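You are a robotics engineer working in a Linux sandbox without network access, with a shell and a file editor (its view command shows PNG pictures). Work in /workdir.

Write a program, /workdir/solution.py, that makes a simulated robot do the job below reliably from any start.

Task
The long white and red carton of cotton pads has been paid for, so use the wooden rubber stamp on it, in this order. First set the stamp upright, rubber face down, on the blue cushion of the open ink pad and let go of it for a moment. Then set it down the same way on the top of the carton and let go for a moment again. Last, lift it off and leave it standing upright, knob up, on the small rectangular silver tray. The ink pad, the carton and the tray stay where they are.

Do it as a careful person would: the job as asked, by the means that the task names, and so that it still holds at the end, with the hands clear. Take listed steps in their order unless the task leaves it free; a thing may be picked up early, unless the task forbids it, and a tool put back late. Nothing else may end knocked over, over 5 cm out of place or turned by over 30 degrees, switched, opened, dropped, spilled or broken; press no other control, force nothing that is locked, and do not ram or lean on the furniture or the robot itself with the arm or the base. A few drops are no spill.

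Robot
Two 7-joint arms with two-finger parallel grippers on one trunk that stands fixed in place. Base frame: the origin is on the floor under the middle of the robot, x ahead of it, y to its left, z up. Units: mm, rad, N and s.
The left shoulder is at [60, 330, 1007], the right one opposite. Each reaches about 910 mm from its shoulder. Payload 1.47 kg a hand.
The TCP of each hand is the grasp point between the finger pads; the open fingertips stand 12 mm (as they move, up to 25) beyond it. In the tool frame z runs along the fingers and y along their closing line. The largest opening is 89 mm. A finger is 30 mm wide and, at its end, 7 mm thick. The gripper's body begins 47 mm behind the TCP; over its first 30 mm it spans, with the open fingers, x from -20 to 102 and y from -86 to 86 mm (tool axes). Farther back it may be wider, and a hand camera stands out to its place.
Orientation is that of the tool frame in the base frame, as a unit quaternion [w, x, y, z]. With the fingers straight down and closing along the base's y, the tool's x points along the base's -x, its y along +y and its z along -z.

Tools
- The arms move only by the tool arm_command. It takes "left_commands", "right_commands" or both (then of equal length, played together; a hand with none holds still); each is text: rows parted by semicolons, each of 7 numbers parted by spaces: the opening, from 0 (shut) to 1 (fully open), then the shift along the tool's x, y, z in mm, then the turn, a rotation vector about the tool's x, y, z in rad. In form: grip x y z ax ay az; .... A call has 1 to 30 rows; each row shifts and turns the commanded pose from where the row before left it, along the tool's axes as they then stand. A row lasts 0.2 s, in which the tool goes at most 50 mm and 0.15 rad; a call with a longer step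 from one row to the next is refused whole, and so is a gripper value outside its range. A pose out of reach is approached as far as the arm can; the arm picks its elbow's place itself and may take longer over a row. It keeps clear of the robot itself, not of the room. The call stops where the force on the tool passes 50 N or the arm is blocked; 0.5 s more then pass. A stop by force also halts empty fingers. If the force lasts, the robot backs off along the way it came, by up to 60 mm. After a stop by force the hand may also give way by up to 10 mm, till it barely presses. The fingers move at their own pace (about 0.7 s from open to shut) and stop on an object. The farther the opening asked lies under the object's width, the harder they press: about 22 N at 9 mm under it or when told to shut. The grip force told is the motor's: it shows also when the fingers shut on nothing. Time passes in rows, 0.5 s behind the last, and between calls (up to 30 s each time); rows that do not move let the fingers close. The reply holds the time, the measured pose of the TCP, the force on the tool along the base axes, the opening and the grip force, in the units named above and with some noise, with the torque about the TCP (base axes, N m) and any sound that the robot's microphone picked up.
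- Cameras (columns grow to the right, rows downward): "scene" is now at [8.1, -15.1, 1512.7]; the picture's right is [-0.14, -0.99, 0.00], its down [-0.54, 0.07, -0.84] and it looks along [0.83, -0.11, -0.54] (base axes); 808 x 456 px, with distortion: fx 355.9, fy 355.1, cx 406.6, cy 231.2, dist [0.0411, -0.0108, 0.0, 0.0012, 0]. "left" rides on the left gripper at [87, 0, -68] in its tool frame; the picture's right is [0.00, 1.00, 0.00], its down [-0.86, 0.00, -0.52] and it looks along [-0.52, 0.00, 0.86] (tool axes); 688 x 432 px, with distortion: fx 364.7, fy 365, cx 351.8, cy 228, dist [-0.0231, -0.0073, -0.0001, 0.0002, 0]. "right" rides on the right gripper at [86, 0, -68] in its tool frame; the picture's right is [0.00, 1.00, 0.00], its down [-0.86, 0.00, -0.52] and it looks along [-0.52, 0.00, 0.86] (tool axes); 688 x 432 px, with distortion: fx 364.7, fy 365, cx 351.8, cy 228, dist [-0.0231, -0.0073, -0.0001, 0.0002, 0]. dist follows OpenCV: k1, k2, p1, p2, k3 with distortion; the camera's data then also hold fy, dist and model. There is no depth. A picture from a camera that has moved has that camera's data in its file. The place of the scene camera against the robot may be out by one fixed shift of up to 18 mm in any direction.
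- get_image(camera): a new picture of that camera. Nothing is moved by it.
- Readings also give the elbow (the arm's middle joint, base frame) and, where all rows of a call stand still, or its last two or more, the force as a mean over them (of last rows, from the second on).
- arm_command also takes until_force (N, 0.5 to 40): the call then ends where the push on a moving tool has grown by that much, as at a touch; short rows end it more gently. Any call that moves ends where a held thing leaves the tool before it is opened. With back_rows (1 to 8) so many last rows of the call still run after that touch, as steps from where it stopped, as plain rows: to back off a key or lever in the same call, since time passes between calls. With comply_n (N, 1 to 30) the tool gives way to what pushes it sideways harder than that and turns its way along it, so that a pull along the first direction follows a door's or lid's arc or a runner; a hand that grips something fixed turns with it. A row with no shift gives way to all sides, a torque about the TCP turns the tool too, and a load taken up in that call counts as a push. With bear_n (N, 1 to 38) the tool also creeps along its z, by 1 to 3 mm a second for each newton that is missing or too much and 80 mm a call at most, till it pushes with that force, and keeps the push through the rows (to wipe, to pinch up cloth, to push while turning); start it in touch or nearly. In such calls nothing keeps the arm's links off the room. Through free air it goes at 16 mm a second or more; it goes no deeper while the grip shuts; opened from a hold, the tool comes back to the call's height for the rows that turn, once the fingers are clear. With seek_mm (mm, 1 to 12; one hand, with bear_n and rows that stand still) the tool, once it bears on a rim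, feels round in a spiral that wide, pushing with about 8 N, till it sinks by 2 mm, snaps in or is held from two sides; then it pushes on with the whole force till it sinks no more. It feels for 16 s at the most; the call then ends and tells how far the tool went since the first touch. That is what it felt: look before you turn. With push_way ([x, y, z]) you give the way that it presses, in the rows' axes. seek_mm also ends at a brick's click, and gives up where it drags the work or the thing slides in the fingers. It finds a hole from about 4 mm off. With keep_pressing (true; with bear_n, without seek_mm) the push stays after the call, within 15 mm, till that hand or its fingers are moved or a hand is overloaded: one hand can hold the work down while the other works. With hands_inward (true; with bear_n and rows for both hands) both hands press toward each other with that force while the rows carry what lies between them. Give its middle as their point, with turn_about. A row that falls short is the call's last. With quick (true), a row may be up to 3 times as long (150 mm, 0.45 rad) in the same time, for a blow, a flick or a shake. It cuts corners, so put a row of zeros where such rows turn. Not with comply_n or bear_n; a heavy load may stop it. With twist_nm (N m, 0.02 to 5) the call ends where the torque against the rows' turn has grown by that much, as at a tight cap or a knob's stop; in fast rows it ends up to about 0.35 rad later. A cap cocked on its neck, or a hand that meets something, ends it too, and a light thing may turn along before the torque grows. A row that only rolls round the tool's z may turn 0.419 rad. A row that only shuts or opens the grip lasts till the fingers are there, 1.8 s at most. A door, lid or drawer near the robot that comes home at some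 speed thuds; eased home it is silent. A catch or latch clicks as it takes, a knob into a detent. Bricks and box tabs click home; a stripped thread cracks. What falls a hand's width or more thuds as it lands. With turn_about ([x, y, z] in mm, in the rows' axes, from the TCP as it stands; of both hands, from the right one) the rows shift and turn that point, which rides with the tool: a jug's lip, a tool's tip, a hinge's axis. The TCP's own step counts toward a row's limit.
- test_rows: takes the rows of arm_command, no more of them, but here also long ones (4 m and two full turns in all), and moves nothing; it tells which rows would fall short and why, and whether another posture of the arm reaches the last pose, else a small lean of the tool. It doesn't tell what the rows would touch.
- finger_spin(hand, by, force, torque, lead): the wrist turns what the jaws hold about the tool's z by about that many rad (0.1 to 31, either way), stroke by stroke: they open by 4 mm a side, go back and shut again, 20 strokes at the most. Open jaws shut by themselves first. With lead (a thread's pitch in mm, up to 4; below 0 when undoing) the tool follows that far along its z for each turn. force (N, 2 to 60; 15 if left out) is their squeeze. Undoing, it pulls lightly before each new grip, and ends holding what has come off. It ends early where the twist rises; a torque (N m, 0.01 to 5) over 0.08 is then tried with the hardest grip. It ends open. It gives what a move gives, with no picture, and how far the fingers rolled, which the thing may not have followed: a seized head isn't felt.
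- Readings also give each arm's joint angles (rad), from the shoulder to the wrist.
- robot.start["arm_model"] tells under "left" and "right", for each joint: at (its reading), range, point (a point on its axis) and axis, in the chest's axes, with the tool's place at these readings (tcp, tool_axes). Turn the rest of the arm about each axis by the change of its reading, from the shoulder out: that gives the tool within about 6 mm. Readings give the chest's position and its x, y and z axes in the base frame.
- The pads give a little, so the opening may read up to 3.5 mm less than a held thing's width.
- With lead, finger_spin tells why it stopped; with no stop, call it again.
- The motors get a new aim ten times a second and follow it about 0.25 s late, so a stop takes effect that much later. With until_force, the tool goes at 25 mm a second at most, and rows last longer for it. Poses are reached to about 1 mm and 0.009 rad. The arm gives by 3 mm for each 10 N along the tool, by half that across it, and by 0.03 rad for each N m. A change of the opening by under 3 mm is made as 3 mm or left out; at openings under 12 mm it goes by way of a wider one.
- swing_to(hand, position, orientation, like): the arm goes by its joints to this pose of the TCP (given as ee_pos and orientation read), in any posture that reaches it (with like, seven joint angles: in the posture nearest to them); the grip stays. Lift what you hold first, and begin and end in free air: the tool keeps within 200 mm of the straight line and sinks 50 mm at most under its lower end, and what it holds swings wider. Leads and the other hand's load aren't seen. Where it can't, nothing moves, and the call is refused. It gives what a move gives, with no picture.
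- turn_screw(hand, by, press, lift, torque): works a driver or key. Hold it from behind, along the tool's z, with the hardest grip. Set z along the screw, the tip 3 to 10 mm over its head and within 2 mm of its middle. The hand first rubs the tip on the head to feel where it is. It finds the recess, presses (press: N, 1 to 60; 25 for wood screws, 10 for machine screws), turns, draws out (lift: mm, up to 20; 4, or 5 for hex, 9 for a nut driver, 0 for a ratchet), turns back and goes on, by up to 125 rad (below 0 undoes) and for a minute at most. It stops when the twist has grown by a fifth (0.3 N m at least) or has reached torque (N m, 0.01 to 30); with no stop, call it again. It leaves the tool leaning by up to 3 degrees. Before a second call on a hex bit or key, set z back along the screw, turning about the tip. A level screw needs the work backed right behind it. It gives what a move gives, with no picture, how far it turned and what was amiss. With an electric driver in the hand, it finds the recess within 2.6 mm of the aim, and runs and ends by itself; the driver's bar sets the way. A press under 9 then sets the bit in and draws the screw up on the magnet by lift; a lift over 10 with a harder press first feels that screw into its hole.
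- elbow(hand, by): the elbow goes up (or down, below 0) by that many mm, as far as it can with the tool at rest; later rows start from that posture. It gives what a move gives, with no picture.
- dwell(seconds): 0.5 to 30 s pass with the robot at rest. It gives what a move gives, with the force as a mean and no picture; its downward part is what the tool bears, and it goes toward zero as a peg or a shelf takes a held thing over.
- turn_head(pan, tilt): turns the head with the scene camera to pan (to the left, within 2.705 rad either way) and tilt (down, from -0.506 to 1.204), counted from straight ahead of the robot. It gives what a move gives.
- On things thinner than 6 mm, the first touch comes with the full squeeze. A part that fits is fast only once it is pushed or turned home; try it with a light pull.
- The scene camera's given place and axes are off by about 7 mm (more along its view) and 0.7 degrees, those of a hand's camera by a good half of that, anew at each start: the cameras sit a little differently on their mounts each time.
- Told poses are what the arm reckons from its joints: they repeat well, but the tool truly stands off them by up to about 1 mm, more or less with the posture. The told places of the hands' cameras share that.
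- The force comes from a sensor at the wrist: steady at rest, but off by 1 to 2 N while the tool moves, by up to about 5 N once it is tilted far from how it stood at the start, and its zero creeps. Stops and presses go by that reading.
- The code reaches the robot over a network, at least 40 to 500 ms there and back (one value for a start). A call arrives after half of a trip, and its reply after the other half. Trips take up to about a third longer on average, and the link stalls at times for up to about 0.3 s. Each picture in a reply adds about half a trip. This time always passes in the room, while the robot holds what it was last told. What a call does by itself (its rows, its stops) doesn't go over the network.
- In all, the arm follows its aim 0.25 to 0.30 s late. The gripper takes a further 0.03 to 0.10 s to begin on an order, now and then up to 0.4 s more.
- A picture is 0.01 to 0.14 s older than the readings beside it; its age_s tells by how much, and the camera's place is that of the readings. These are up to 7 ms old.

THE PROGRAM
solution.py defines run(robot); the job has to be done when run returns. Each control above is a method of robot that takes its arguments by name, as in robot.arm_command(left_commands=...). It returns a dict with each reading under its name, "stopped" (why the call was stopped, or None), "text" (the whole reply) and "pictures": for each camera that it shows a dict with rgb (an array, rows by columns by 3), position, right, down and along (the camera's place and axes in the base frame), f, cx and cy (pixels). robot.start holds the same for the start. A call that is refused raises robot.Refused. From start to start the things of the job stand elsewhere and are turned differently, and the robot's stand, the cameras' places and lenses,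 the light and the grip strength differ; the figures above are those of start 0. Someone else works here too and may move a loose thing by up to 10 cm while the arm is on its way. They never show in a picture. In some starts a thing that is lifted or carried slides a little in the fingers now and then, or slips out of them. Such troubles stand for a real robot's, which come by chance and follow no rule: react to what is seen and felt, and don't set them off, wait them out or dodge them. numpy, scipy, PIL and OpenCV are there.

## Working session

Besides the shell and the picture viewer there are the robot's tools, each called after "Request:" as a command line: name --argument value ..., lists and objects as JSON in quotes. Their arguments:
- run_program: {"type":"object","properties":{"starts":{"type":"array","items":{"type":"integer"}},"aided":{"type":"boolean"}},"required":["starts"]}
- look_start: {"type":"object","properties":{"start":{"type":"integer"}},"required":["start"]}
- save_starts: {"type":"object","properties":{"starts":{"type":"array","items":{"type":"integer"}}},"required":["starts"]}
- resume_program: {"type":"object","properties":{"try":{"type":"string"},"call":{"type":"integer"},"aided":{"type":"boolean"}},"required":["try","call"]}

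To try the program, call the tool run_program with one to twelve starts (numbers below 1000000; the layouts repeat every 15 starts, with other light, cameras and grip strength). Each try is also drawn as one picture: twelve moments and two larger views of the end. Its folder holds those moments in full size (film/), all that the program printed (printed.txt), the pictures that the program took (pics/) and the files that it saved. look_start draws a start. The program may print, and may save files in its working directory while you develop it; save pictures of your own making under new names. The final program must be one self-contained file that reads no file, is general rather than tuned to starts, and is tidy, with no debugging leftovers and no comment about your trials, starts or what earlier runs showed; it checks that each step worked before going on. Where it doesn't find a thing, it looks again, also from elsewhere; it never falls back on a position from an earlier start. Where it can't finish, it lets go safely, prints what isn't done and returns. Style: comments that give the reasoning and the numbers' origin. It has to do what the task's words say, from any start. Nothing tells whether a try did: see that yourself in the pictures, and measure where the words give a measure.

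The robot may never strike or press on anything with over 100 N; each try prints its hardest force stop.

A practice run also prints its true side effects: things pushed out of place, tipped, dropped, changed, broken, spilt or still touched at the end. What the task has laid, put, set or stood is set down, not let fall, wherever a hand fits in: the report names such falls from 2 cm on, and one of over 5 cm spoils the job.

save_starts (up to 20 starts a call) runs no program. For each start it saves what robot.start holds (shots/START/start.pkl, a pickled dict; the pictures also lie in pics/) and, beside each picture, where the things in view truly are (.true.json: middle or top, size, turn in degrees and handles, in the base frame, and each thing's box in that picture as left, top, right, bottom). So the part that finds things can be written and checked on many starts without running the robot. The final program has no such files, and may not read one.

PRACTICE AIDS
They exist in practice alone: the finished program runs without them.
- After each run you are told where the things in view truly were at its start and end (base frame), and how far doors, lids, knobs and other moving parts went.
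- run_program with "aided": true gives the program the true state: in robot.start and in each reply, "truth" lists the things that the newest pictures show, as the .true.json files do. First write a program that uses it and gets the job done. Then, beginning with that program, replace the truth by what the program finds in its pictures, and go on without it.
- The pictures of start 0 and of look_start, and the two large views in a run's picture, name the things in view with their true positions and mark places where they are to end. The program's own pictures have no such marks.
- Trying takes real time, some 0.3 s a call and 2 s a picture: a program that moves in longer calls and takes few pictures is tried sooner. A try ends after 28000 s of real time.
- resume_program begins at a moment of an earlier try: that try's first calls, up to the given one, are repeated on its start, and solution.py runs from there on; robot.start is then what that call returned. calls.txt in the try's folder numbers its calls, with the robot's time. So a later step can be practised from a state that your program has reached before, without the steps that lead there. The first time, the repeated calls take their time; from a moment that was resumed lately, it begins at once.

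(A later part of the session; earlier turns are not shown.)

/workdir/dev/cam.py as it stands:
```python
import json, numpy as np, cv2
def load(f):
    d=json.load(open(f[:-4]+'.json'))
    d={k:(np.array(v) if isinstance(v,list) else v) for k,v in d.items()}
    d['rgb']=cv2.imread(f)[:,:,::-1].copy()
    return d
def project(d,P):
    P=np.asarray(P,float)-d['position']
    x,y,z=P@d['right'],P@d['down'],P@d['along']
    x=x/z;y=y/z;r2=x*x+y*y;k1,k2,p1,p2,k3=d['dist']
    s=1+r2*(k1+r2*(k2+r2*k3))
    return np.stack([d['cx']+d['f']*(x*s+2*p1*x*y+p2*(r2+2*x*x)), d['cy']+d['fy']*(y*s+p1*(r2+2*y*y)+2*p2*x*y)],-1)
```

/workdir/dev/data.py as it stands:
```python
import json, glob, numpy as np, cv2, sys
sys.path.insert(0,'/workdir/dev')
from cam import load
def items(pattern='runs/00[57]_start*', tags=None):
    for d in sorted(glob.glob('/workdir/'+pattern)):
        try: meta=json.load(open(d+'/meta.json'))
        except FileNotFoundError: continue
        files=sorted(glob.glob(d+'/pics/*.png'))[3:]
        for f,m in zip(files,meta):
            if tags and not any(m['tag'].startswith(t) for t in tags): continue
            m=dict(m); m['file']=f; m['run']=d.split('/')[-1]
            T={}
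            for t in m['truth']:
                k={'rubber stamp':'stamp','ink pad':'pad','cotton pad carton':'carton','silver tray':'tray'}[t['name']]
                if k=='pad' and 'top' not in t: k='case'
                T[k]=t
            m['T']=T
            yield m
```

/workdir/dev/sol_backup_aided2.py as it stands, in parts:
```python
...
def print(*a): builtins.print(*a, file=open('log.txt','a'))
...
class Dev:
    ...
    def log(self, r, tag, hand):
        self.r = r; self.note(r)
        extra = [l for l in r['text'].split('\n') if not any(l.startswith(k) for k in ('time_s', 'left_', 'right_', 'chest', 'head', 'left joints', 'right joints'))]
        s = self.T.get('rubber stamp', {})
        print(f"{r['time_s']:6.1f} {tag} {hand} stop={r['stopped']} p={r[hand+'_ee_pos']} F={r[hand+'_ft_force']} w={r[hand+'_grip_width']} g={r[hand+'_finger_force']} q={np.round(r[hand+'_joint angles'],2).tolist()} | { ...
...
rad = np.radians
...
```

View /workdir/pics/m.png

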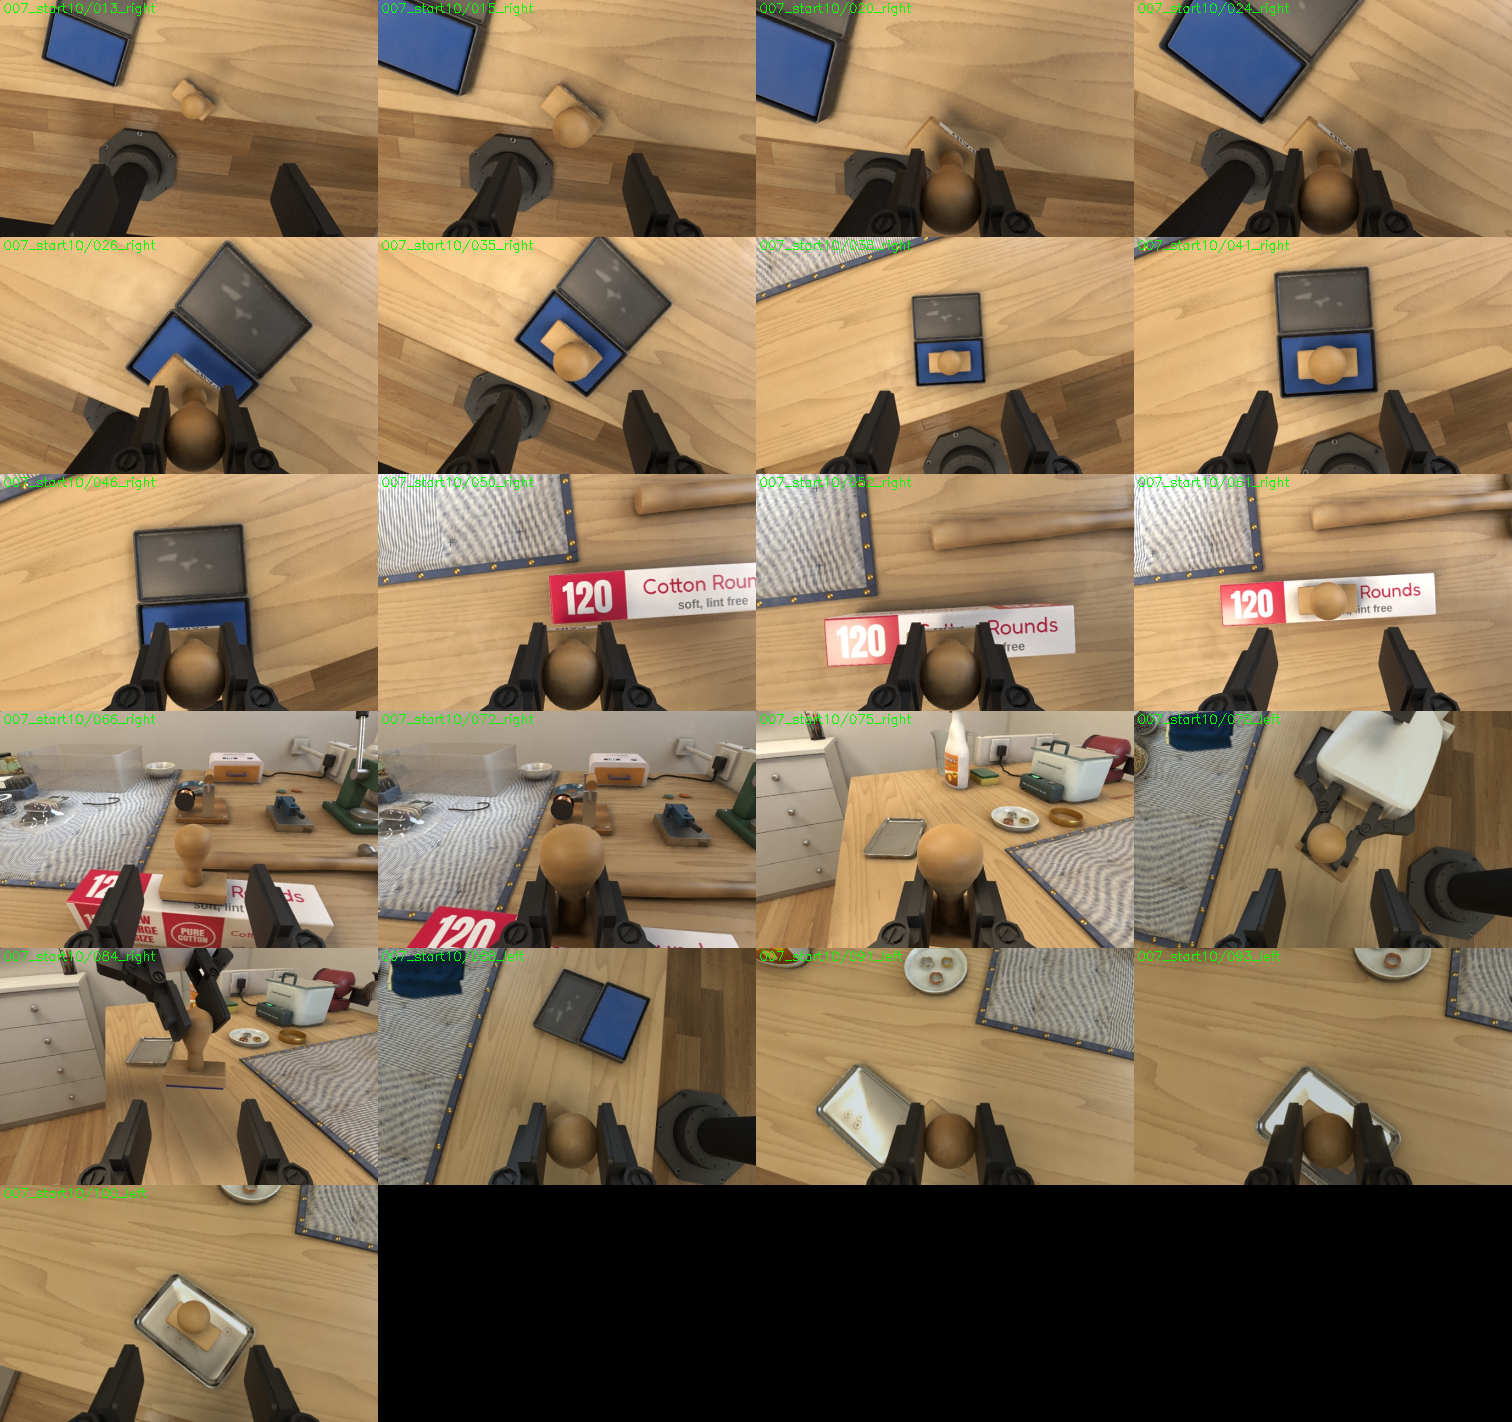

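```bash
cd /workdir; cat > dev/t1.py <<'EOF'
import sys; sys.path.insert(0,'dev')
from data import *
from cam import project
tiles=[]
for m in items(tags=['survey']):
    if m['cam']!='right' or m['pos'][0]<600 or 'stamp' not in m['T']: continue
    d=load(m['file']); u,v=project(d,m['T']['stamp']['centre']).astype(int)
    rgb=cv2.copyMakeBorder(d['rgb'],60,60,60,60,cv2.BORDER_CONSTANT)[v:v+120,u:u+120]
    L=np.log(cv2.GaussianBlur(rgb.astype(np.float32),(0,0),1)+8)
    rg=L[...,0]-L[...,1]; gb=L[...,1]-L[...,2]
    def g(a,s): return np.dstack([np.clip(128+(a-np.median(a))*s,0,255).astype(np.uint8)]*3)
    tiles.append(np.vstack([rgb[:,:,::-1],g(rg,1000),g(gb,600),g(L[...,1],300)]))
n=9
cv2.imwrite('pics/m.png',cv2.resize(np.vstack([np.hstack(tiles[:n]),np.hstack(tiles[n:2*n])]),None,fx=1.3,fy=1.3))
print(len(tiles))
EOF
python dev/t1.py
```

```text
18
```

View /workdir/pics/m.png

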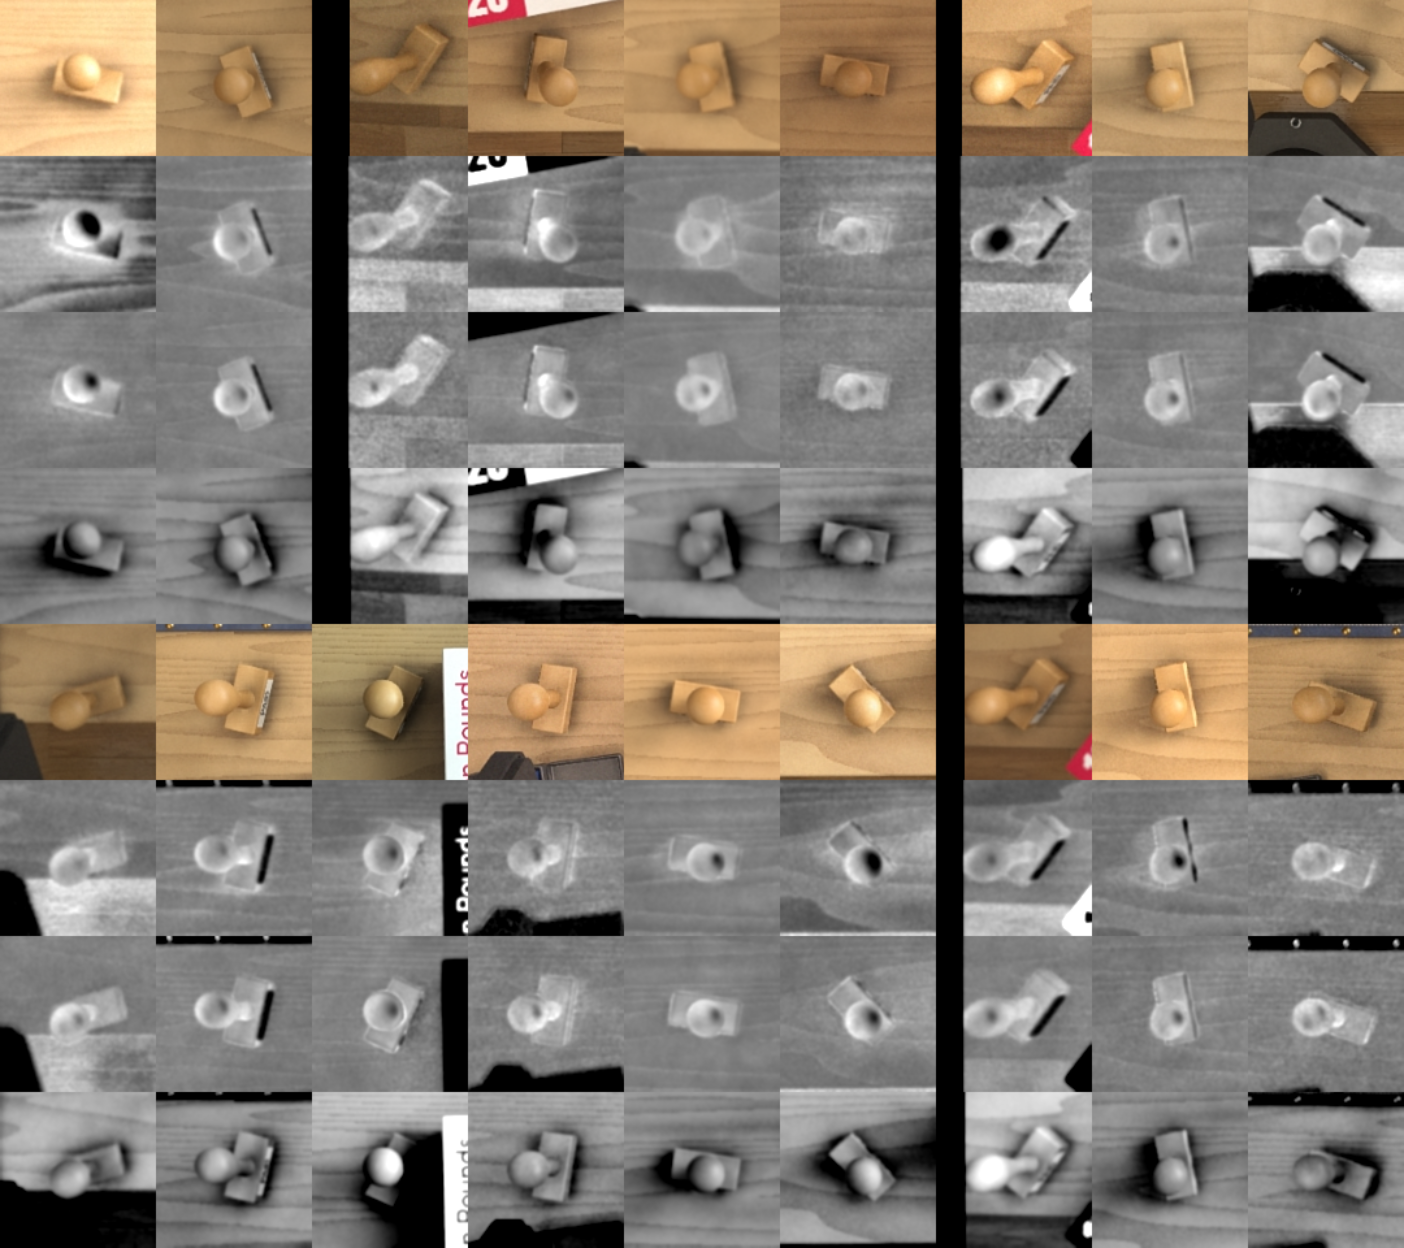

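```bash
cd /workdir; cat > dev/t2.py <<'EOF'
import sys; sys.path.insert(0,'dev')
from data import *
from cam import project
S={}
def flat(a): return np.array([np.cos(a),np.sin(a),0])
for m in items(tags=['survey','see','high']):
    d=load(m['file']); L=np.log(cv2.GaussianBlur(d['rgb'].astype(np.float32),(0,0),1)+8)
    def take(name,c,yaw,xs,ys):
        P=np.array([c+x*flat(yaw)+y*flat(yaw+np.pi/2) for x in xs for y in ys])
        if ((P-d['position'])@d['along']).min()<50 or np.abs(((P-d['position'])@d['right'])/((P-d['position'])@d['along'])).max()>1.1: return None
        uv=project(d,P).astype(int)
        if uv.min()<0 or uv[:,0].max()>687 or uv[:,1].max()>280: return None
        v=L[uv[:,1],uv[:,0]]; v=np.c_[v[:,1],v[:,0]-v[:,1],v[:,1]-v[:,2]]
        return v
    T=m['T']; top=L[:280].reshape(-1,3); wood=np.median(np.c_[top[:,1],top[:,0]-top[:,1],top[:,1]-top[:,2]],0)
    S.setdefault('median',[]).append(wood)
    def add(n,v): 
        if v is not None: S.setdefault(n,[]).append(np.median(v,0))
    if 'pad' in T:
        c,y=np.array(T['pad']['top']),np.radians(T['pad']['yaw'])
        add('cushion',take('',c,y,np.linspace(-40,40,9),np.linspace(-20,20,5)))
        add('rim',take('',c+[0,0,2],y,[-52,52],np.linspace(-20,20,5)))
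    if 'carton' in T:
        c,y=np.array(T['carton']['centre'])+[0,0,31],np.radians(T['carton']['yaw'])
        add('cartonA',take('',c,y,[-118,-116,-60],np.linspace(-20,20,5)))
        add('cartonB',take('',c,y,[118,116,60],np.linspace(-20,20,5)))
        add('cartonmid',take('',c,y,np.linspace(-40,40,9),np.linspace(-20,20,5)))
    if 'tray' in T:
        c,y=np.array(T['tray']['top']),np.radians(T['tray']['yaw'])
        a=take('',c,y,np.linspace(-50,50,9),np.linspace(-30,30,5)); b=take('',c,y,[-80,80],np.linspace(-30,30,5))
        add('tray',a); add('by tray',b)
        if a is not None and b is not None: add('tray-out',(np.median(a,0)-np.median(b,0))[None])
    if 'stamp' in T and m['tag']=='survey':
        add('ball',take('',np.array(T['stamp']['centre'])+[0,0,23],0,[-8,0,8],[-8,0,8]))
for k,v in S.items():
    print(k,len(v),*[np.round(np.percentile(np.array(v)[:,i],[0,5,50,95,100]),2) for i in range(3)])
EOF
python dev/t2.py
```

```text
median 158 [4.47 4.81 5.05 5.35 5.56] [0.   0.08 0.2  0.25 0.33] [0.05 0.11 0.31 0.38 0.44]
cushion 52 [4.07 4.31 4.54 4.88 5.17] [-0.46 -0.38 -0.3   0.21  0.23] [-0.5  -0.49 -0.44  0.29  0.33]
rim 47 [3.41 3.55 4.35 4.83 5.33] [-0.24 -0.08 -0.01  0.1   0.13] [-0.3  -0.19 -0.07  0.05  0.09]
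tray 28 [4.54 4.73 5.02 5.47 5.5 ] [-0.    0.02  0.09  0.12  0.2 ] [0.08 0.09 0.15 0.18 0.22]
by tray 27 [4.59 4.8  4.98 5.42 5.5 ] [0.06 0.13 0.23 0.27 0.34] [0.26 0.3  0.36 0.41 0.43]
tray-out 27 [-0.31 -0.26 -0.04  0.41  0.46] [-0.16 -0.16 -0.13 -0.06 -0.01] [-0.24 -0.23 -0.21 -0.18 -0.15]
cartonA 40 [3.68 3.72 4.28 5.01 5.07] [0.17 0.23 1.15 1.6  1.7 ] [-0.61 -0.56 -0.24  0.14  0.18]
cartonB 36 [5.32 5.38 5.51 5.57 5.57] [-0.05 -0.02  0.01  0.07  0.1 ] [-0.   -0.    0.02  0.07  0.08]
cartonmid 39 [5.04 5.16 5.47 5.57 5.57] [-0.05 -0.01  0.04  0.14  0.2 ] [-0.03 -0.    0.04  0.16  0.23]
ball 30 [4.56 4.69 5.06 5.29 5.31] [0.16 0.18 0.27 0.34 0.39] [0.38 0.39 0.44 0.53 0.54]
```

```bash
cd /workdir; python - <<'EOF'
import sys; sys.path.insert(0,'dev')
from data import *
from cam import project
from base import *
ts=[]
for run in ('runs/005_start1','runs/007_start13'):
  for m in items(run,tags=['high']):
    d=load(m['file']); w,x,y,z=m['quat']; R=Rot.from_quat([x,y,z,w]).as_matrix(); p=np.array(m['pos'])
    im=cv2.resize((255*(d['rgb'][:,:,::-1]/255.)**.6).astype(np.uint8),None,fx=2,fy=2,interpolation=cv2.INTER_CUBIC)
    h=m['width']/2
    for s in (-1,1):
        for P in [(15,h,12),(15,h+7,12),(-15,h,12),(-15,h,-10),(15,h+7,-10),(15,h,-10)]:
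            u=project(d,p+R@(np.array(P)*[1,s,1])); cv2.circle(im,tuple((u*2+.5).astype(int)),3,(0,0,255),-1)
    print(m['width']); ts.append(im[520:]); break
cv2.imwrite('pics/m.png',np.vstack(ts))
EOF
```

```text
88.8
88.8
```

View /workdir/pics/m.png

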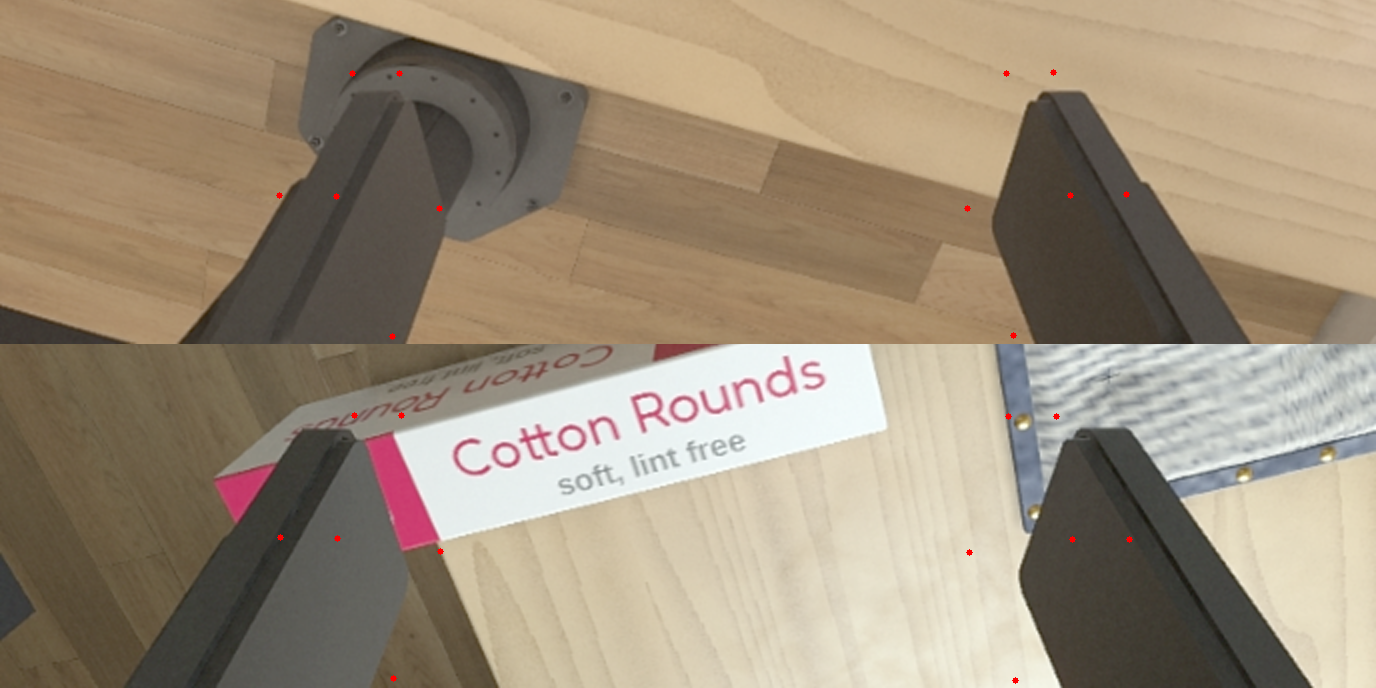

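```bash
mkdir -p /workdir/src; cd /workdir; cat > src/a_head.py <<'EOF'
"""Ink a rubber stamp, stamp the carton with it and stand it on the tray.

The hand cameras find the things by fitting their outlines and colours. The
stamp goes from place to place held by its knob, and from one hand to the other
where neither reaches both places. Every step is checked by feel and by sight,
and done again from a new look if it did not work.

Lengths are in mm, angles in rad. Sizes of things were measured in pictures.
"""
from collections import namedtuple

import cv2
import numpy as np
from scipy.spatial.transform import Rotation

UP = np.array([0.0, 0.0, 1.0])
HANDS = ('left', 'right')
RANDOM = np.random.default_rng(0)

# The stamp's own frame has its origin in the middle of the knob, z pointing
# away from the rubber and x along the block.
KNOB = 16.0                              # radius of the knob
FOOT = 62.0                              # from the knob's middle to the rubber face
BLOCK = np.array([31.0, 15.0, 6.0])      # half sizes of the wooden block
BLOCK_AT = np.array([0.0, 0.0, -52.0])   # its middle
NECK = [(-42, 8.2), (-36, 7.4), (-30, 7.0), (-24, 7.6), (-19, 9.0), (-14, 11.5)]  # z, radius

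# Half length and half width of the face that the stamp is set on, and the
# height of that face over the table.
FACE = {'pad': (48.0, 29.0, 14.0), 'carton': (122.5, 24.0, 62.0), 'tray': (59.0, 39.0, 4.0)}
# The same for the whole thing. The pad's open lid may lie on either side.
BODY = {'pad': (55.0, 108.0, 16.0), 'carton': (122.5, 24.0, 62.0), 'tray': (65.0, 45.0, 9.0)}


# ---------------------------------------------------------------- geometry

class Pose(namedtuple('Pose', 'p R')):
    """A place p with the three axes as the columns of R."""

    def __matmul__(self, inner):
        return Pose(self.p + self.R @ inner.p, self.R @ inner.R)

    def inverse(self):
        return Pose(-self.R.T @ self.p, self.R.T)

    def moved(self, shift):
        return Pose(self.p + shift, self.R)

    def points(self, local):
        return self.p + np.asarray(local, float) @ self.R.T

    def local(self, points):
        return (np.asarray(points, float) - self.p) @ self.R


def turn(vector):
    return Rotation.from_rotvec(vector).as_matrix()


def unit(v):
    return v / np.maximum(np.linalg.norm(v, axis=-1, keepdims=True), 1e-9)


def grid(*axes):
    return np.stack(np.meshgrid(*axes, indexing='ij'), -1).reshape(-1, len(axes))


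def corners(half):
    return grid((-1, 1), (-1, 1), (-1, 1)) * np.asarray(half, float)


def tool_axes(heading, tilt):
    """Fingers down, then tilted towards `heading`, the camera on the upper side."""
    return turn(UP * heading) @ turn([0.0, -tilt, 0.0]) @ np.diag([1.0, -1.0, -1.0])


def lean(pose):
    return float(np.arccos(np.clip(pose.R[2, 2], -1, 1)))


def heading_of(v):
    return float(np.arctan2(v[1], v[0]))


def outside(pose, half, points):
    """How far points lie outside a level rectangle (below 0: inside)."""
    over = np.abs(pose.local(points)[..., :2]) - half[:2]
    return np.linalg.norm(np.maximum(over, 0), axis=-1) + np.minimum(over.max(-1), 0)
EOF
cat > src/b_vision.py <<'EOF'


# ------------------------------------------------------------------ vision

def fingertip(opening):
    """How far the fingertips stand beyond the TCP: they swing out as they shut."""
    return float(np.interp(opening, [0, 32, 62, 89], [25, 24.5, 20.4, 12]))


class Picture:
    """An undistorted picture as fields that can be read at points in space.

    Colours are logarithms of ratios, which shade and exposure hardly change:
    `warm` (green over blue) is about 0.35 on the table, 0.45 on the stamp and
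    under 0.2 on white and silver; `red` is red over green.
    """

    def __init__(self, shot, shift=(0, 0, 0)):
        self.eye = np.asarray(shot['position'], float) + shift
        self.axes = np.array([shot['right'], shot['down'], shot['along']], float)
        self.lens = np.array([[shot['f'], 0, shot['cx']], [0, shot['fy'], shot['cy']], [0, 0, 1]])
        rgb = cv2.undistort(np.asarray(shot['rgb'], np.uint8), self.lens, np.asarray(shot['dist'], float))
        r, g, b = cv2.split(np.log(cv2.GaussianBlur(rgb.astype(np.float32), (0, 0), 1.0) + 8))
        self.colour = cv2.merge([g, r - g, g - b, np.ones_like(g)])
        # An edge is kept as its doubled angle, so that its sign does not
        # matter, with a strength that levels off above the picture's grain.
        layers = cv2.merge([g, 2 * cv2.GaussianBlur(g - b, (0, 0), 0.8)])
        du, dv = cv2.Sobel(layers, -1, 1, 0), cv2.Sobel(layers, -1, 0, 1)
        uu, vv, uv = (du * du).sum(2), (dv * dv).sum(2), (du * dv).sum(2)
        grain = GRAIN * np.sqrt(np.median(uu + vv))
        size = np.sqrt(uu + vv) + 1e-6
        edges = cv2.merge([uu - vv, 2 * uv]) / (size * (size + grain))[..., None]
        size = np.hypot(du[..., 1], dv[..., 1])
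        warmer = cv2.merge([du[..., 1], dv[..., 1]]) / (size + grain)[..., None]
        sharp = np.dstack([edges, warmer]).astype(np.float32)
        # The blurred share lets a fit feel an edge from a few pixels off.
        self.edges = sharp + WIDE * cv2.GaussianBlur(sharp, (0, 0), 3.0)

    def hide(self, points):
        """Disregard what lies behind the hull of these points."""
        mask = np.zeros(self.colour.shape[:2], np.uint8)
        cv2.fillConvexPoly(mask, cv2.convexHull(self.pixels(points).round().astype(np.int32)), 1)
        self.colour[mask > 0] = 0
        self.edges[mask > 0] = 0

    def pixels(self, points):
        ray = (np.asarray(points, float) - self.eye) @ (self.lens @ self.axes).T
        return ray[..., :2] / np.maximum(ray[..., 2:], 1.0)

    def on_level(self, pixels, height):
        """Where the rays through these pixels come down to that height."""
        ray = np.c_[pixels, np.ones(len(pixels))] @ np.linalg.inv(self.lens @ self.axes).T
        return self.eye + ray * ((height - self.eye[2]) / np.minimum(ray[:, 2:], -1e-3))

    @staticmethod
    def read(field, pixels):
        pixels = np.clip(pixels, -9, 9000).astype(np.float32)
        # OpenCV takes maps of fewer than 2**15 rows.
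        return np.concatenate([cv2.remap(field, pixels[i:i + 30000], None, cv2.INTER_LINEAR)
                               for i in range(0, len(pixels), 30000)])

    def colour_at(self, points):
        """Brightness, red, warm and whether the point is in view at all."""
        light, red, warm, seen = np.moveaxis(self.read(self.colour, self.pixels(points)), -1, 0)
        return light, red, warm, seen > 0.99

    def edge_at(self, points, along):
        """How well edges lie along these lines, how much warmer their right
        side is than their left, and whether they are in view."""
        pixels = self.pixels(points)
        u, v = np.moveaxis(unit(self.pixels(points + along) - pixels), -1, 0)
        field = self.read(self.edges, pixels)
        return (field[..., 0] * (v * v - u * u) - field[..., 1] * 2 * u * v,
                field[..., 3] * u - field[..., 2] * v, field[..., 0] != 0)

GRAIN = 3.0
WIDE = 1.0

def placed(p, R, local):
    """Points of a thing for many poses at once: poses by points by 3."""
    return p[:, None] + np.asarray(local, float) @ np.swapaxes(R, 1, 2)


def mean_where(values, weights):
    return (values * weights).sum(-1) / np.maximum(weights.sum(-1), 1e-6)


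def climb(rate, start, spread, rounds=16, count=140):
    """The best rated pose near `start` and its rating, by an evolution strategy.

    `spread` tells how far to search in the three shifts and the three turns.
    """
    def poses(steps):
        return start.p + steps[:, :3], turn(steps[:, 3:]) @ start.R

    middle, cover = np.zeros(6), np.eye(6)
    spread = np.asarray(spread, float)
    for _ in range(rounds):
        trials = middle + RANDOM.normal(size=(count, 6)) @ np.linalg.cholesky(cover).T
        trials[0] = middle
        best = trials[np.argsort(-rate(*poses(trials * spread)))[:count // 10]]
        cover = 0.4 * cover + 0.6 * (best - middle).T @ (best - middle) / len(best) + 1e-6 * np.eye(6)
        middle = best.mean(0)
    p, R = poses(middle[None] * spread)
    return Pose(p[0], R[0]), float(rate(p, R)[0])


def peaks(places, ratings, apart, count):
    """Indices of the best rated places that lie well apart."""
    order, found = np.argsort(-ratings), []
    while len(order) and len(found) < count:
        found.append(order[0])
        order = order[np.linalg.norm(places[order] - places[order[0]], axis=1) > apart]
    return found


def line(a, b, count):
    """Points along a straight edge, each with the edge's direction."""
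    a, b = np.array(a, float), np.array(b, float)
    share = (np.arange(count)[:, None] + 0.5) / count
    return np.hstack([a + share * (b - a), np.tile(unit(b - a), (count, 1))])


def outline(length, width, z, corner=0.0, pitch=7.0):
    """The four edges of a level rectangle of these half sizes."""
    x, y = length - corner, width - corner
    return np.vstack([line((-x, s * width, z), (x, s * width, z), int(2 * x / pitch)) for s in (-1, 1)]
                     + [line((s * length, -y, z), (s * length, y, z), int(2 * y / pitch)) for s in (-1, 1)])


def rate_lines(picture, p, R, lines):
    fit, _, seen = picture.edge_at(placed(p, R, lines[:, :3]), placed(0 * p, R, lines[:, 3:]))
    return fit, seen


def knob_rim(picture, p, count=32):
    """The knob's outline as this camera sees it, running clockwise."""
    sight = p - picture.eye
    far = np.linalg.norm(sight, axis=1)[:, None, None]
    a = unit(np.cross(picture.axes[1], sight))[:, None]
    b = np.cross(unit(sight)[:, None], a)
    angle = np.linspace(0, 2 * np.pi, count, endpoint=False)[:, None]
    radius = KNOB * far / np.sqrt(np.maximum(far ** 2 - KNOB ** 2, 1))
    return p[:, None] + radius * (a * np.cos(angle) + b * np.sin(angle)), b * np.cos(angle) - a * np.sin(angle)


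def rate_knob(picture, p, count=32):
    fit, warmer, seen = picture.edge_at(*knob_rim(picture, p, count))
    return 0.5 * (fit + warmer), seen
EOF
cat > dev/lib.py <<'EOF'
import glob, sys
sys.path.insert(0,'/workdir/dev')
for f in sorted(glob.glob('/workdir/src/[a-y]_*.py')): exec(compile(open(f).read(), f, 'exec'))
from data import items, load
def tool_of(m):
    w,x,y,z=m['quat']; return Pose(np.array(m['pos'],float), Rotation.from_quat([x,y,z,w]).as_matrix())
def true_stamp(m):
    s=m['T']['stamp']; return Pose(np.array(s['centre'],float)+23*UP, turn(UP*np.radians(s['yaw'])))
def true_face(m,n):
    t=m['T'][n]; return Pose(np.array(t['top'],float) if 'top' in t else np.array(t['centre'],float)+31*UP, turn(UP*np.radians(t['yaw'])))
EOF
cat > dev/t3.py <<'EOF'
exec(open('/workdir/dev/lib.py').read())
import pickle
rows=[]
for m in items(tags=['look','set','high']):
    if 'stamp' not in m['T'] or m['T']['stamp']['tilt']>2: continue
    P=Picture(load(m['file'])); T=tool_of(m); S=true_stamp(m)
    def rate(p,R):
        f,s=rate_knob(P,p,48); return f.mean(1)
    best=max((climb(rate,S,[5,5,6,0,0,0]) for k in range(2)),key=lambda a:a[1])
    rows.append((m['run'],m['cam'],m['tag'][:4],(best[0].p-S.p)@P.axes.T,best[1]))
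pickle.dump(rows,open('/tmp/rows.pkl','wb'))
last=None
for r in rows:
    if r[:2]!=last: print('\n',r[0],r[1],end=' '); last=r[:2]
    if r[2]!='high': print(np.round(r[3],1).tolist(),round(r[4],2),end=' ')
EOF
time python dev/t3.py
```

```text
 005_start0 right [2.9, -2.5, 6.5] 0.78 [3.3, -1.9, 7.7] 0.97 [3.5, -2.0, 6.0] 1.01 [2.8, -2.8, 9.0] 0.61 
 005_start0 left [-1.4, -4.1, 7.1] 0.93 
 005_start1 right [3.1, 2.4, 3.5] 0.99 [3.2, 2.1, 3.2] 1.41 [2.8, 2.6, 5.0] 1.17 [2.7, 2.5, 7.7] 0.75 [2.6, 1.9, 5.4] 0.86 [3.4, 2.4, 5.8] 1.0 
 005_start2 left [3.5, -2.0, -1.0] 0.93 [0.1, -3.3, -14.5] 1.08 
 005_start2 right [3.8, -3.1, -5.7] 1.08 [3.0, -2.8, 5.2] 0.68 
 005_start2 left [3.2, -2.6, 3.4] 0.69 [2.6, -3.0, 4.3] 1.06 
 005_start3 right [6.2, 0.3, 5.4] 0.84 [5.9, 0.7, 7.2] 0.77 [6.8, 0.3, 6.7] 1.03 [6.0, -0.2, 6.3] 0.91 [7.0, 2.0, 10.8] 0.74 
 005_start3 left [0.9, 0.5, 7.7] 1.0 
 005_start4 right [3.0, 0.3, 5.7] 0.98 
 005_start4 left [-0.1, 1.8, 6.5] 0.91 
 005_start5 right [-5.7, -1.0, 4.9] 0.91 
 005_start7 left [0.8, -1.2, -10.6] 0.63 
 005_start8 right [-2.2, 2.3, 3.5] 0.83 [-1.3, 1.4, 0.3] 1.22 [-1.5, 2.4, 1.7] 1.04 [-1.2, 2.0, 4.1] 0.71 [-2.1, 2.0, 4.9] 0.83 
 007_start10 right [-0.1, -0.9, 5.4] 0.7 [1.4, -0.9, -9.0] 1.07 [-0.9, 0.1, 5.4] 1.22 [-0.0, -0.6, 5.6] 0.91 
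 007_start10 left [-0.2, 3.4, 4.5] 1.21 
 007_start11 right [-0.5, -1.3, 0.2] 0.65 [-0.9, -0.8, -0.1] 1.11 [-0.9, -0.7, -0.8] 1.15 [-0.5, -0.3, 3.1] 0.81 [-0.3, -0.5, 2.0] 0.82 [-0.9, -0.6, 2.2] 1.03 
 007_start12 right [-3.6, -3.7, 6.3] 0.79 [-4.4, -3.9, 4.9] 1.38 [-4.6, -3.8, 4.6] 1.21 [-4.0, -3.3, 8.4] 0.88 
 007_start12 left [2.6, -2.7, 1.7] 1.03 
 007_start13 right [0.9, -0.9, -13.8] 0.75 [0.7, -1.5, -9.1] 1.13 [1.3, -1.3, -8.8] 1.31 [0.8, -1.5, -6.2] 1.03 [1.9, -1.3, -6.7] 0.96 [1.5, -1.1, -11.6] 1.03 
 007_start14 right [-5.7, -2.5, 0.8] 0.7 [-6.0, -2.3, 0.8] 1.22 [-5.6, -1.8, 1.2] 1.08 [-4.9, -2.4, 6.6] 0.86 [-6.1, -3.3, 7.6] 0.88 [-6.7, -2.1, 5.9] 0.91 
 007_start20 right [2.8, 2.5, -1.9] 0.91 
 007_start21 right [4.5, 1.2, 6.1] 0.73 
 007_start22 left [-3.4, 3.9, -2.9] 0.86 [-3.8, 3.2, -0.3] 1.09 [-3.5, 2.5, -0.8] 1.14 [-3.7, 4.7, 4.2] 1.07 [-3.4, 4.0, 3.8] 1.01 [-3.4, 3.7, 2.2] 1.01 
 007_start23 right [-0.0, 0.2, 3.8] 0.79 [-0.7, -0.2, 5.0] 1.19 [-0.0, 0.7, 7.1] 1.0 [0.3, 0.4, 7.9] 0.61 [-0.1, 0.8, 11.5] 0.92 [-0.0, 0.7, 11.6] 0.91 
 007_start9 right [0.9, 1.5, -1.9] 0.69 [1.0, 2.4, -0.3] 0.66 [0.8, 1.2, -1.1] 0.67 [0.1, 1.9, -1.9] 0.66 
real	0m13.865s
user	0m13.755s
sys	0m0.489s
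```

```bash
cd /workdir; cat > dev/t4.py <<'EOF'
exec(open('/workdir/dev/lib.py').read())
import pickle
from scipy.optimize import minimize
rows=pickle.load(open('/tmp/rows.pkl','rb'))
cams={}
for m in items(tags=['survey']):
    cams.setdefault((m['run'],m['cam']),[]).append((Picture(load(m['file'])),tool_of(m)))
def lines(a):
    # a: tipx, tipz, outer y tip, outer y back, inner y, inner tip z, far x, far x back
    L=[]
    for s in (1,-1):
        E=[((a[0],46.5,11.5),(a[0],a[2]-1,11.5),6),((a[0],a[2],10),(a[0],a[3],-2),10),((-12,44.4,a[4]),(10,44.4,a[5]),12),((a[6],44.4,7),(a[7],44.4,-14),12)]
        for k,(p,q,n) in enumerate(E):
            p,q=np.array(p)*[1,s,1],np.array(q)*[1,s,1]
            if (s>0)==(k==3): pass
            else: p,q=q,p
            L.append(line(p,q,n))
    return np.vstack(L)
def rate_of(pics,L):
    def rate(p,R):
        tot=0
        for P,T in pics:
            f,w,s=P.edge_at(placed(T.p+p@T.R.T,T.R@R,L[:,:3]),placed(0*p,T.R@R,L[:,3:]))
            tot=tot+(f+w).mean(1)
        return tot/len(pics)
    return rate
a=np.array([14,11.5,51.4,51.4,11,11,-14,-14.])
P,T=cams[('005_start1','right')][0]; L=lines(a)
O=Pose(np.zeros(3),np.eye(3))
for it in range(4):
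    L=lines(a); fits={}
    for k,pics in cams.items():
        r=rate_of(pics,L); G=grid(*[np.arange(-10,10.1,1.25)]*3); v=r(G,np.tile(np.eye(3),(len(G),1,1)))
        fits[k]=climb(r,O.moved(G[v.argmax()]),[1,1,1,0,0,.005])
    def cost(a):
        L=lines(a); return -np.mean([rate_of(cams[k],L)(f.p[None],f.R[None])[0] for k,(f,_) in fits.items()])
    a=minimize(cost,a,method='Powell',options=dict(maxiter=3,xtol=1e-2)).x
    print(np.round(a,2),np.mean([v for _,v in fits.values()]),np.min([v for _,v in fits.values()]),np.mean([f.p for f,_ in fits.values()],0),np.std([f.p for f,_ in fits.values()],0))
print(np.round(P.edge_at(placed(T.p[None]+fits[('005_start1','right')][0].p@T.R.T,T.R[None],L[:,:3]),placed(0*T.p[None],T.R[None],L[:,3:]))[1],1))
C=P.axes@T.R
D=[]
for k,(f,v) in fits.items():
    b=[r[3] for r in rows if r[:2]==k and r[2]!='high']
    if b: D.append(np.median(b,0)-C@f.p); print(k,np.round(C@f.p,1),np.round(np.median(b,0),1),round(v,2),np.round(Rotation.from_matrix(f.R).as_rotvec()[2],3))
print(np.mean(D,0),np.std(D,0),np.median(D,0))
EOF
time python dev/t4.py
```

```text
[ 13.78  11.5   51.7   52.05  11.07  11.13 -15.16 -13.95] 1.8774569975147126 1.3078235061070247 [ 3.11425521  0.23774006 -3.31774484] [3.13329056 2.54647578 3.97082689]
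[ 13.75  11.5   51.91  51.99  11.05  11.11 -15.11 -14.11] 1.9399755905619243 1.3788804392638152 [ 3.02134637  0.25401711 -3.27268383] [3.15196255 2.54125222 3.9763954 ]
[ 13.75  11.5   51.95  52.    11.02  11.08 -15.12 -14.15] 1.9443272887186727 1.3886599648492097 [ 2.99635378  0.25961576 -3.22632323] [3.1501204  2.5451469  3.97561364]
[ 13.72  11.5   51.98  52.04  10.97  11.04 -15.11 -14.15] 1.9451991754622702 1.390800488857469 [ 2.97618718  0.260693   -3.19379492] [3.15137811 2.54416863 3.97715274]
[[ 1.3  1.3  1.3  1.3  1.1  0.8  1.3  1.3  1.3  1.3  1.3  1.3  1.3  1.3
   1.3  1.3  1.   0.9  1.   1.   1.   1.   1.   1.   1.   1.   1.   1.
   1.   1.   1.   0.8  0.7  0.8  0.8  0.9  0.9  0.   0.   0.   1.3  1.3
   1.3  1.3  1.3  1.3  1.3  1.3  1.3  1.3  1.3  1.3  1.3  1.3  1.3  1.3
  -0.1  0.1 -0.2  0.1  0.   0.   0.2  0.6  1.2  1.3  1.3  1.4  0.   0.
   0.  -0.2 -0.3 -0.  -0.3 -0.1  0.  -0.3 -0.4 -0.2]]
('005_start0', 'left') [-1.8 -2.4  0.7] [-1.4 -4.1  7.1] 2.39 -0.001
('005_start0', 'right') [ 1.9 -2.8  1.7] [ 3.1 -2.2  7.1] 2.05 0.006
('005_start1', 'right') [ 2.2  0.7 -2.6] [3.  2.4 5.2] 1.89 0.002
('005_start2', 'left') [ 2.6 -2.5 -4.5] [ 2.9 -2.8  1.2] 2.23 0.006
('005_start2', 'right') [ 2.3 -2.7 -1.9] [ 3.4 -3.  -0.3] 1.87 0.016
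('005_start3', 'left') [ 0.4  0.4 -1.1] [0.9 0.5 7.7] 2.21 0.001
('005_start3', 'right') [ 5.9 -0.1 -0.9] [6.2 0.3 6.7] 1.69 0.003
('005_start4', 'left') [-0.   0.4 -3.2] [-0.1  1.8  6.5] 2.33 -0.001
('005_start4', 'right') [ 2.4  0.2 -1.6] [3.  0.3 5.7] 2.16 0.002
('005_start5', 'right') [-5.5 -1.8 -1.6] [-5.7 -1.   4.9] 1.85 0.004
('005_start7', 'left') [  0.5  -2.6 -11.9] [  0.8  -1.2 -10.6] 1.97 0.004
('005_start8', 'right') [-2.3  0.8 -3.5] [-1.5  2.   3.5] 1.72 0.003
('007_start10', 'left') [ 0.1  2.5 -4.2] [-0.2  3.4  4.5] 2.17 0.004
('007_start10', 'right') [ 0.4 -1.1 -3.8] [-0.1 -0.7  5.4] 1.93 -0.006
('007_start11', 'right') [-1.1 -1.6 -7.5] [-0.7 -0.6  1.1] 1.96 -0.009
('007_start12', 'left') [ 2.2 -2.7 -6.8] [ 2.6 -2.7  1.7] 2.02 -0.001
('007_start12', 'right') [-3.6 -4.6  0.3] [-4.2 -3.8  5.6] 1.79 0.002
('007_start13', 'right') [  1.   -3.  -14.9] [ 1.1 -1.3 -9. ] 1.63 -0.0
('007_start14', 'right') [-5.3 -3.3 -1.9] [-5.9 -2.4  3.6] 1.51 0.009
('007_start20', 'right') [ 3.4  1.9 -6.7] [ 2.8  2.5 -1.9] 1.84 -0.005
('007_start21', 'right') [3.8 0.7 2. ] [4.5 1.2 6.1] 1.77 -0.01
('007_start22', 'left') [-4.   2.4 -6. ] [-3.5  3.8  0.9] 1.98 0.005
('007_start23', 'right') [-0.6  0.5  3.1] [-0.   0.5  7.5] 1.84 -0.005
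('007_start9', 'right') [ 0.5  0.2 -9.5] [ 0.8  1.7 -1.5] 1.46 0.011
[0.27580573 0.63883131 6.46026977] [0.49935679 0.76550286 2.16446512] [0.37601825 0.72336198 6.72912762]
real	0m42.254s
user	0m38.242s
sys	0m5.272s
```

```bash
cd /workdir; cat >> src/b_vision.py <<'EOF'


# Edges of one wide-open finger in the tool frame, traced in pictures: the end,
# the outer side, and the end and far side of the inner face.
FINGER = np.vstack([line((13.7, 48.3, 11.5), (13.7, 53.0, 11.5), 6), line((13.7, 54.0, 10.0), (13.7, 54.0, -2.0), 10),
                    line((-12.0, 46.1, 11.0), (10.0, 46.1, 11.0), 12), line((-14.1, 46.1, -14.0), (-15.1, 46.1, 7.0), 12)])


def mount_shift(views):
    """How far a camera truly sits from its told place, in the tool frame.

    It is found from where the open fingers show, so that what is seen later is
    placed against the fingers to about a millimetre.
    """
    lines = np.vstack([FINGER, FINGER * [1, -1, 1, -1, 1, -1]])

    def rate(p, R):
        total = 0
        for picture, tool in views:
            fit, warmer, _ = picture.edge_at(placed(tool.points(p), tool.R @ R, lines[:, :3]),
                                             placed(0 * p, tool.R @ R, lines[:, 3:]))
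            total = total + (fit + warmer).mean(1)
        return total

    trials = grid(*[np.arange(-12, 12.1, 1.5)] * 3)
    best = trials[rate(trials, np.tile(np.eye(3), (len(trials), 1, 1))).argmax()]
    return -climb(rate, Pose(best, np.eye(3)), [1, 1, 1, 0, 0, 0.005])[0].p


def table_height(pairs):
    """The level on which two pictures from different places agree best."""
    def agreement(height):
        total = 0
        for a, b in pairs:
            points = a.on_level(grid(np.arange(20, 670, 4.0), np.arange(20, 280, 4.0)), height)[:, None]
            first, second = (each.read(each.edges, each.pixels(points))[..., :2] for each in (a, b))
            total += (first * second).sum()
        return total

    eye = pairs[0][0].eye[2]
    coarse = max(np.arange(eye - 650, eye - 250, 5.0), key=agreement)
    return float(max(coarse + np.arange(-4, 4.1, 0.5), key=agreement))
EOF
cat > dev/t5.py <<'EOF'
exec(open('/workdir/dev/lib.py').read())
import pickle
rows=pickle.load(open('/tmp/rows.pkl','rb'))
cams={}
for m in items(tags=['survey']):
    cams.setdefault((m['run'],m['cam']),[]).append((load(m['file']),tool_of(m)))
SH={}; H=[]; D=[]
for k,v in cams.items():
    s=mount_shift([(Picture(d),T) for d,T in v]); SH[k]=s
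    h0=table_height([[Picture(d) for d,T in v]]); h=table_height([[Picture(d,T.R@s) for d,T in v]]); H.append((h0,h))
    b=[r[3] for r in rows if r[:2]==k and r[2]!='high']
    if b: D.append(np.median(b,0)+Picture(v[0][0]).axes@v[0][1].R@s)
pickle.dump(SH,open('/workdir/dev/shifts.pkl','wb'))
print(np.mean(list(SH.values()),0),np.std(list(SH.values()),0))
print(np.array(H).T, np.mean(H,0), np.std(H,0)); print(np.mean(D,0),np.std(D,0))
EOF
time python dev/t5.py
```

```text
[4.96481799 0.28620015 0.84321035] [6.49503758 4.92155265 4.94954477]
[[802.4        801.4        805.1        800.3        809.6
  808.9        804.9        805.1        801.6        805.2
  808.9        800.7        810.9        806.2        808.6
  805.6        803.8        804.3        800.1        804.
  813.5        801.9        819.7        814.3        807.2
  804.4        804.7        807.9        807.6        799.
  804.3        814.3        805.3        801.1        802.9
  809.7       ]
 [800.38226033 798.35911755 807.64335244 808.33110872 813.68092455
  818.25843923 808.49721763 809.06382546 807.42644479 811.70731397
  808.06583596 804.45252119 818.78259271 799.2095309  808.14948587
  802.12030728 808.46411646 809.32234919 786.55938412 807.53188145
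  826.85420322 806.94405669 824.76388545 817.01635714 808.1176619
  807.13810546 804.5747098  811.20286392 806.58061971 781.7381068
  806.98169128 813.88399473 811.41439658 807.35324971 805.76277791
  804.41930103]] [805.98333333 807.79872198] [4.51814244 8.34040796]
[ 0.75807486 -5.40069371 -0.11937003] [4.9803514  5.73371626 8.06826154]
real	0m51.467s
user	0m49.672s
sys	0m2.961s
```

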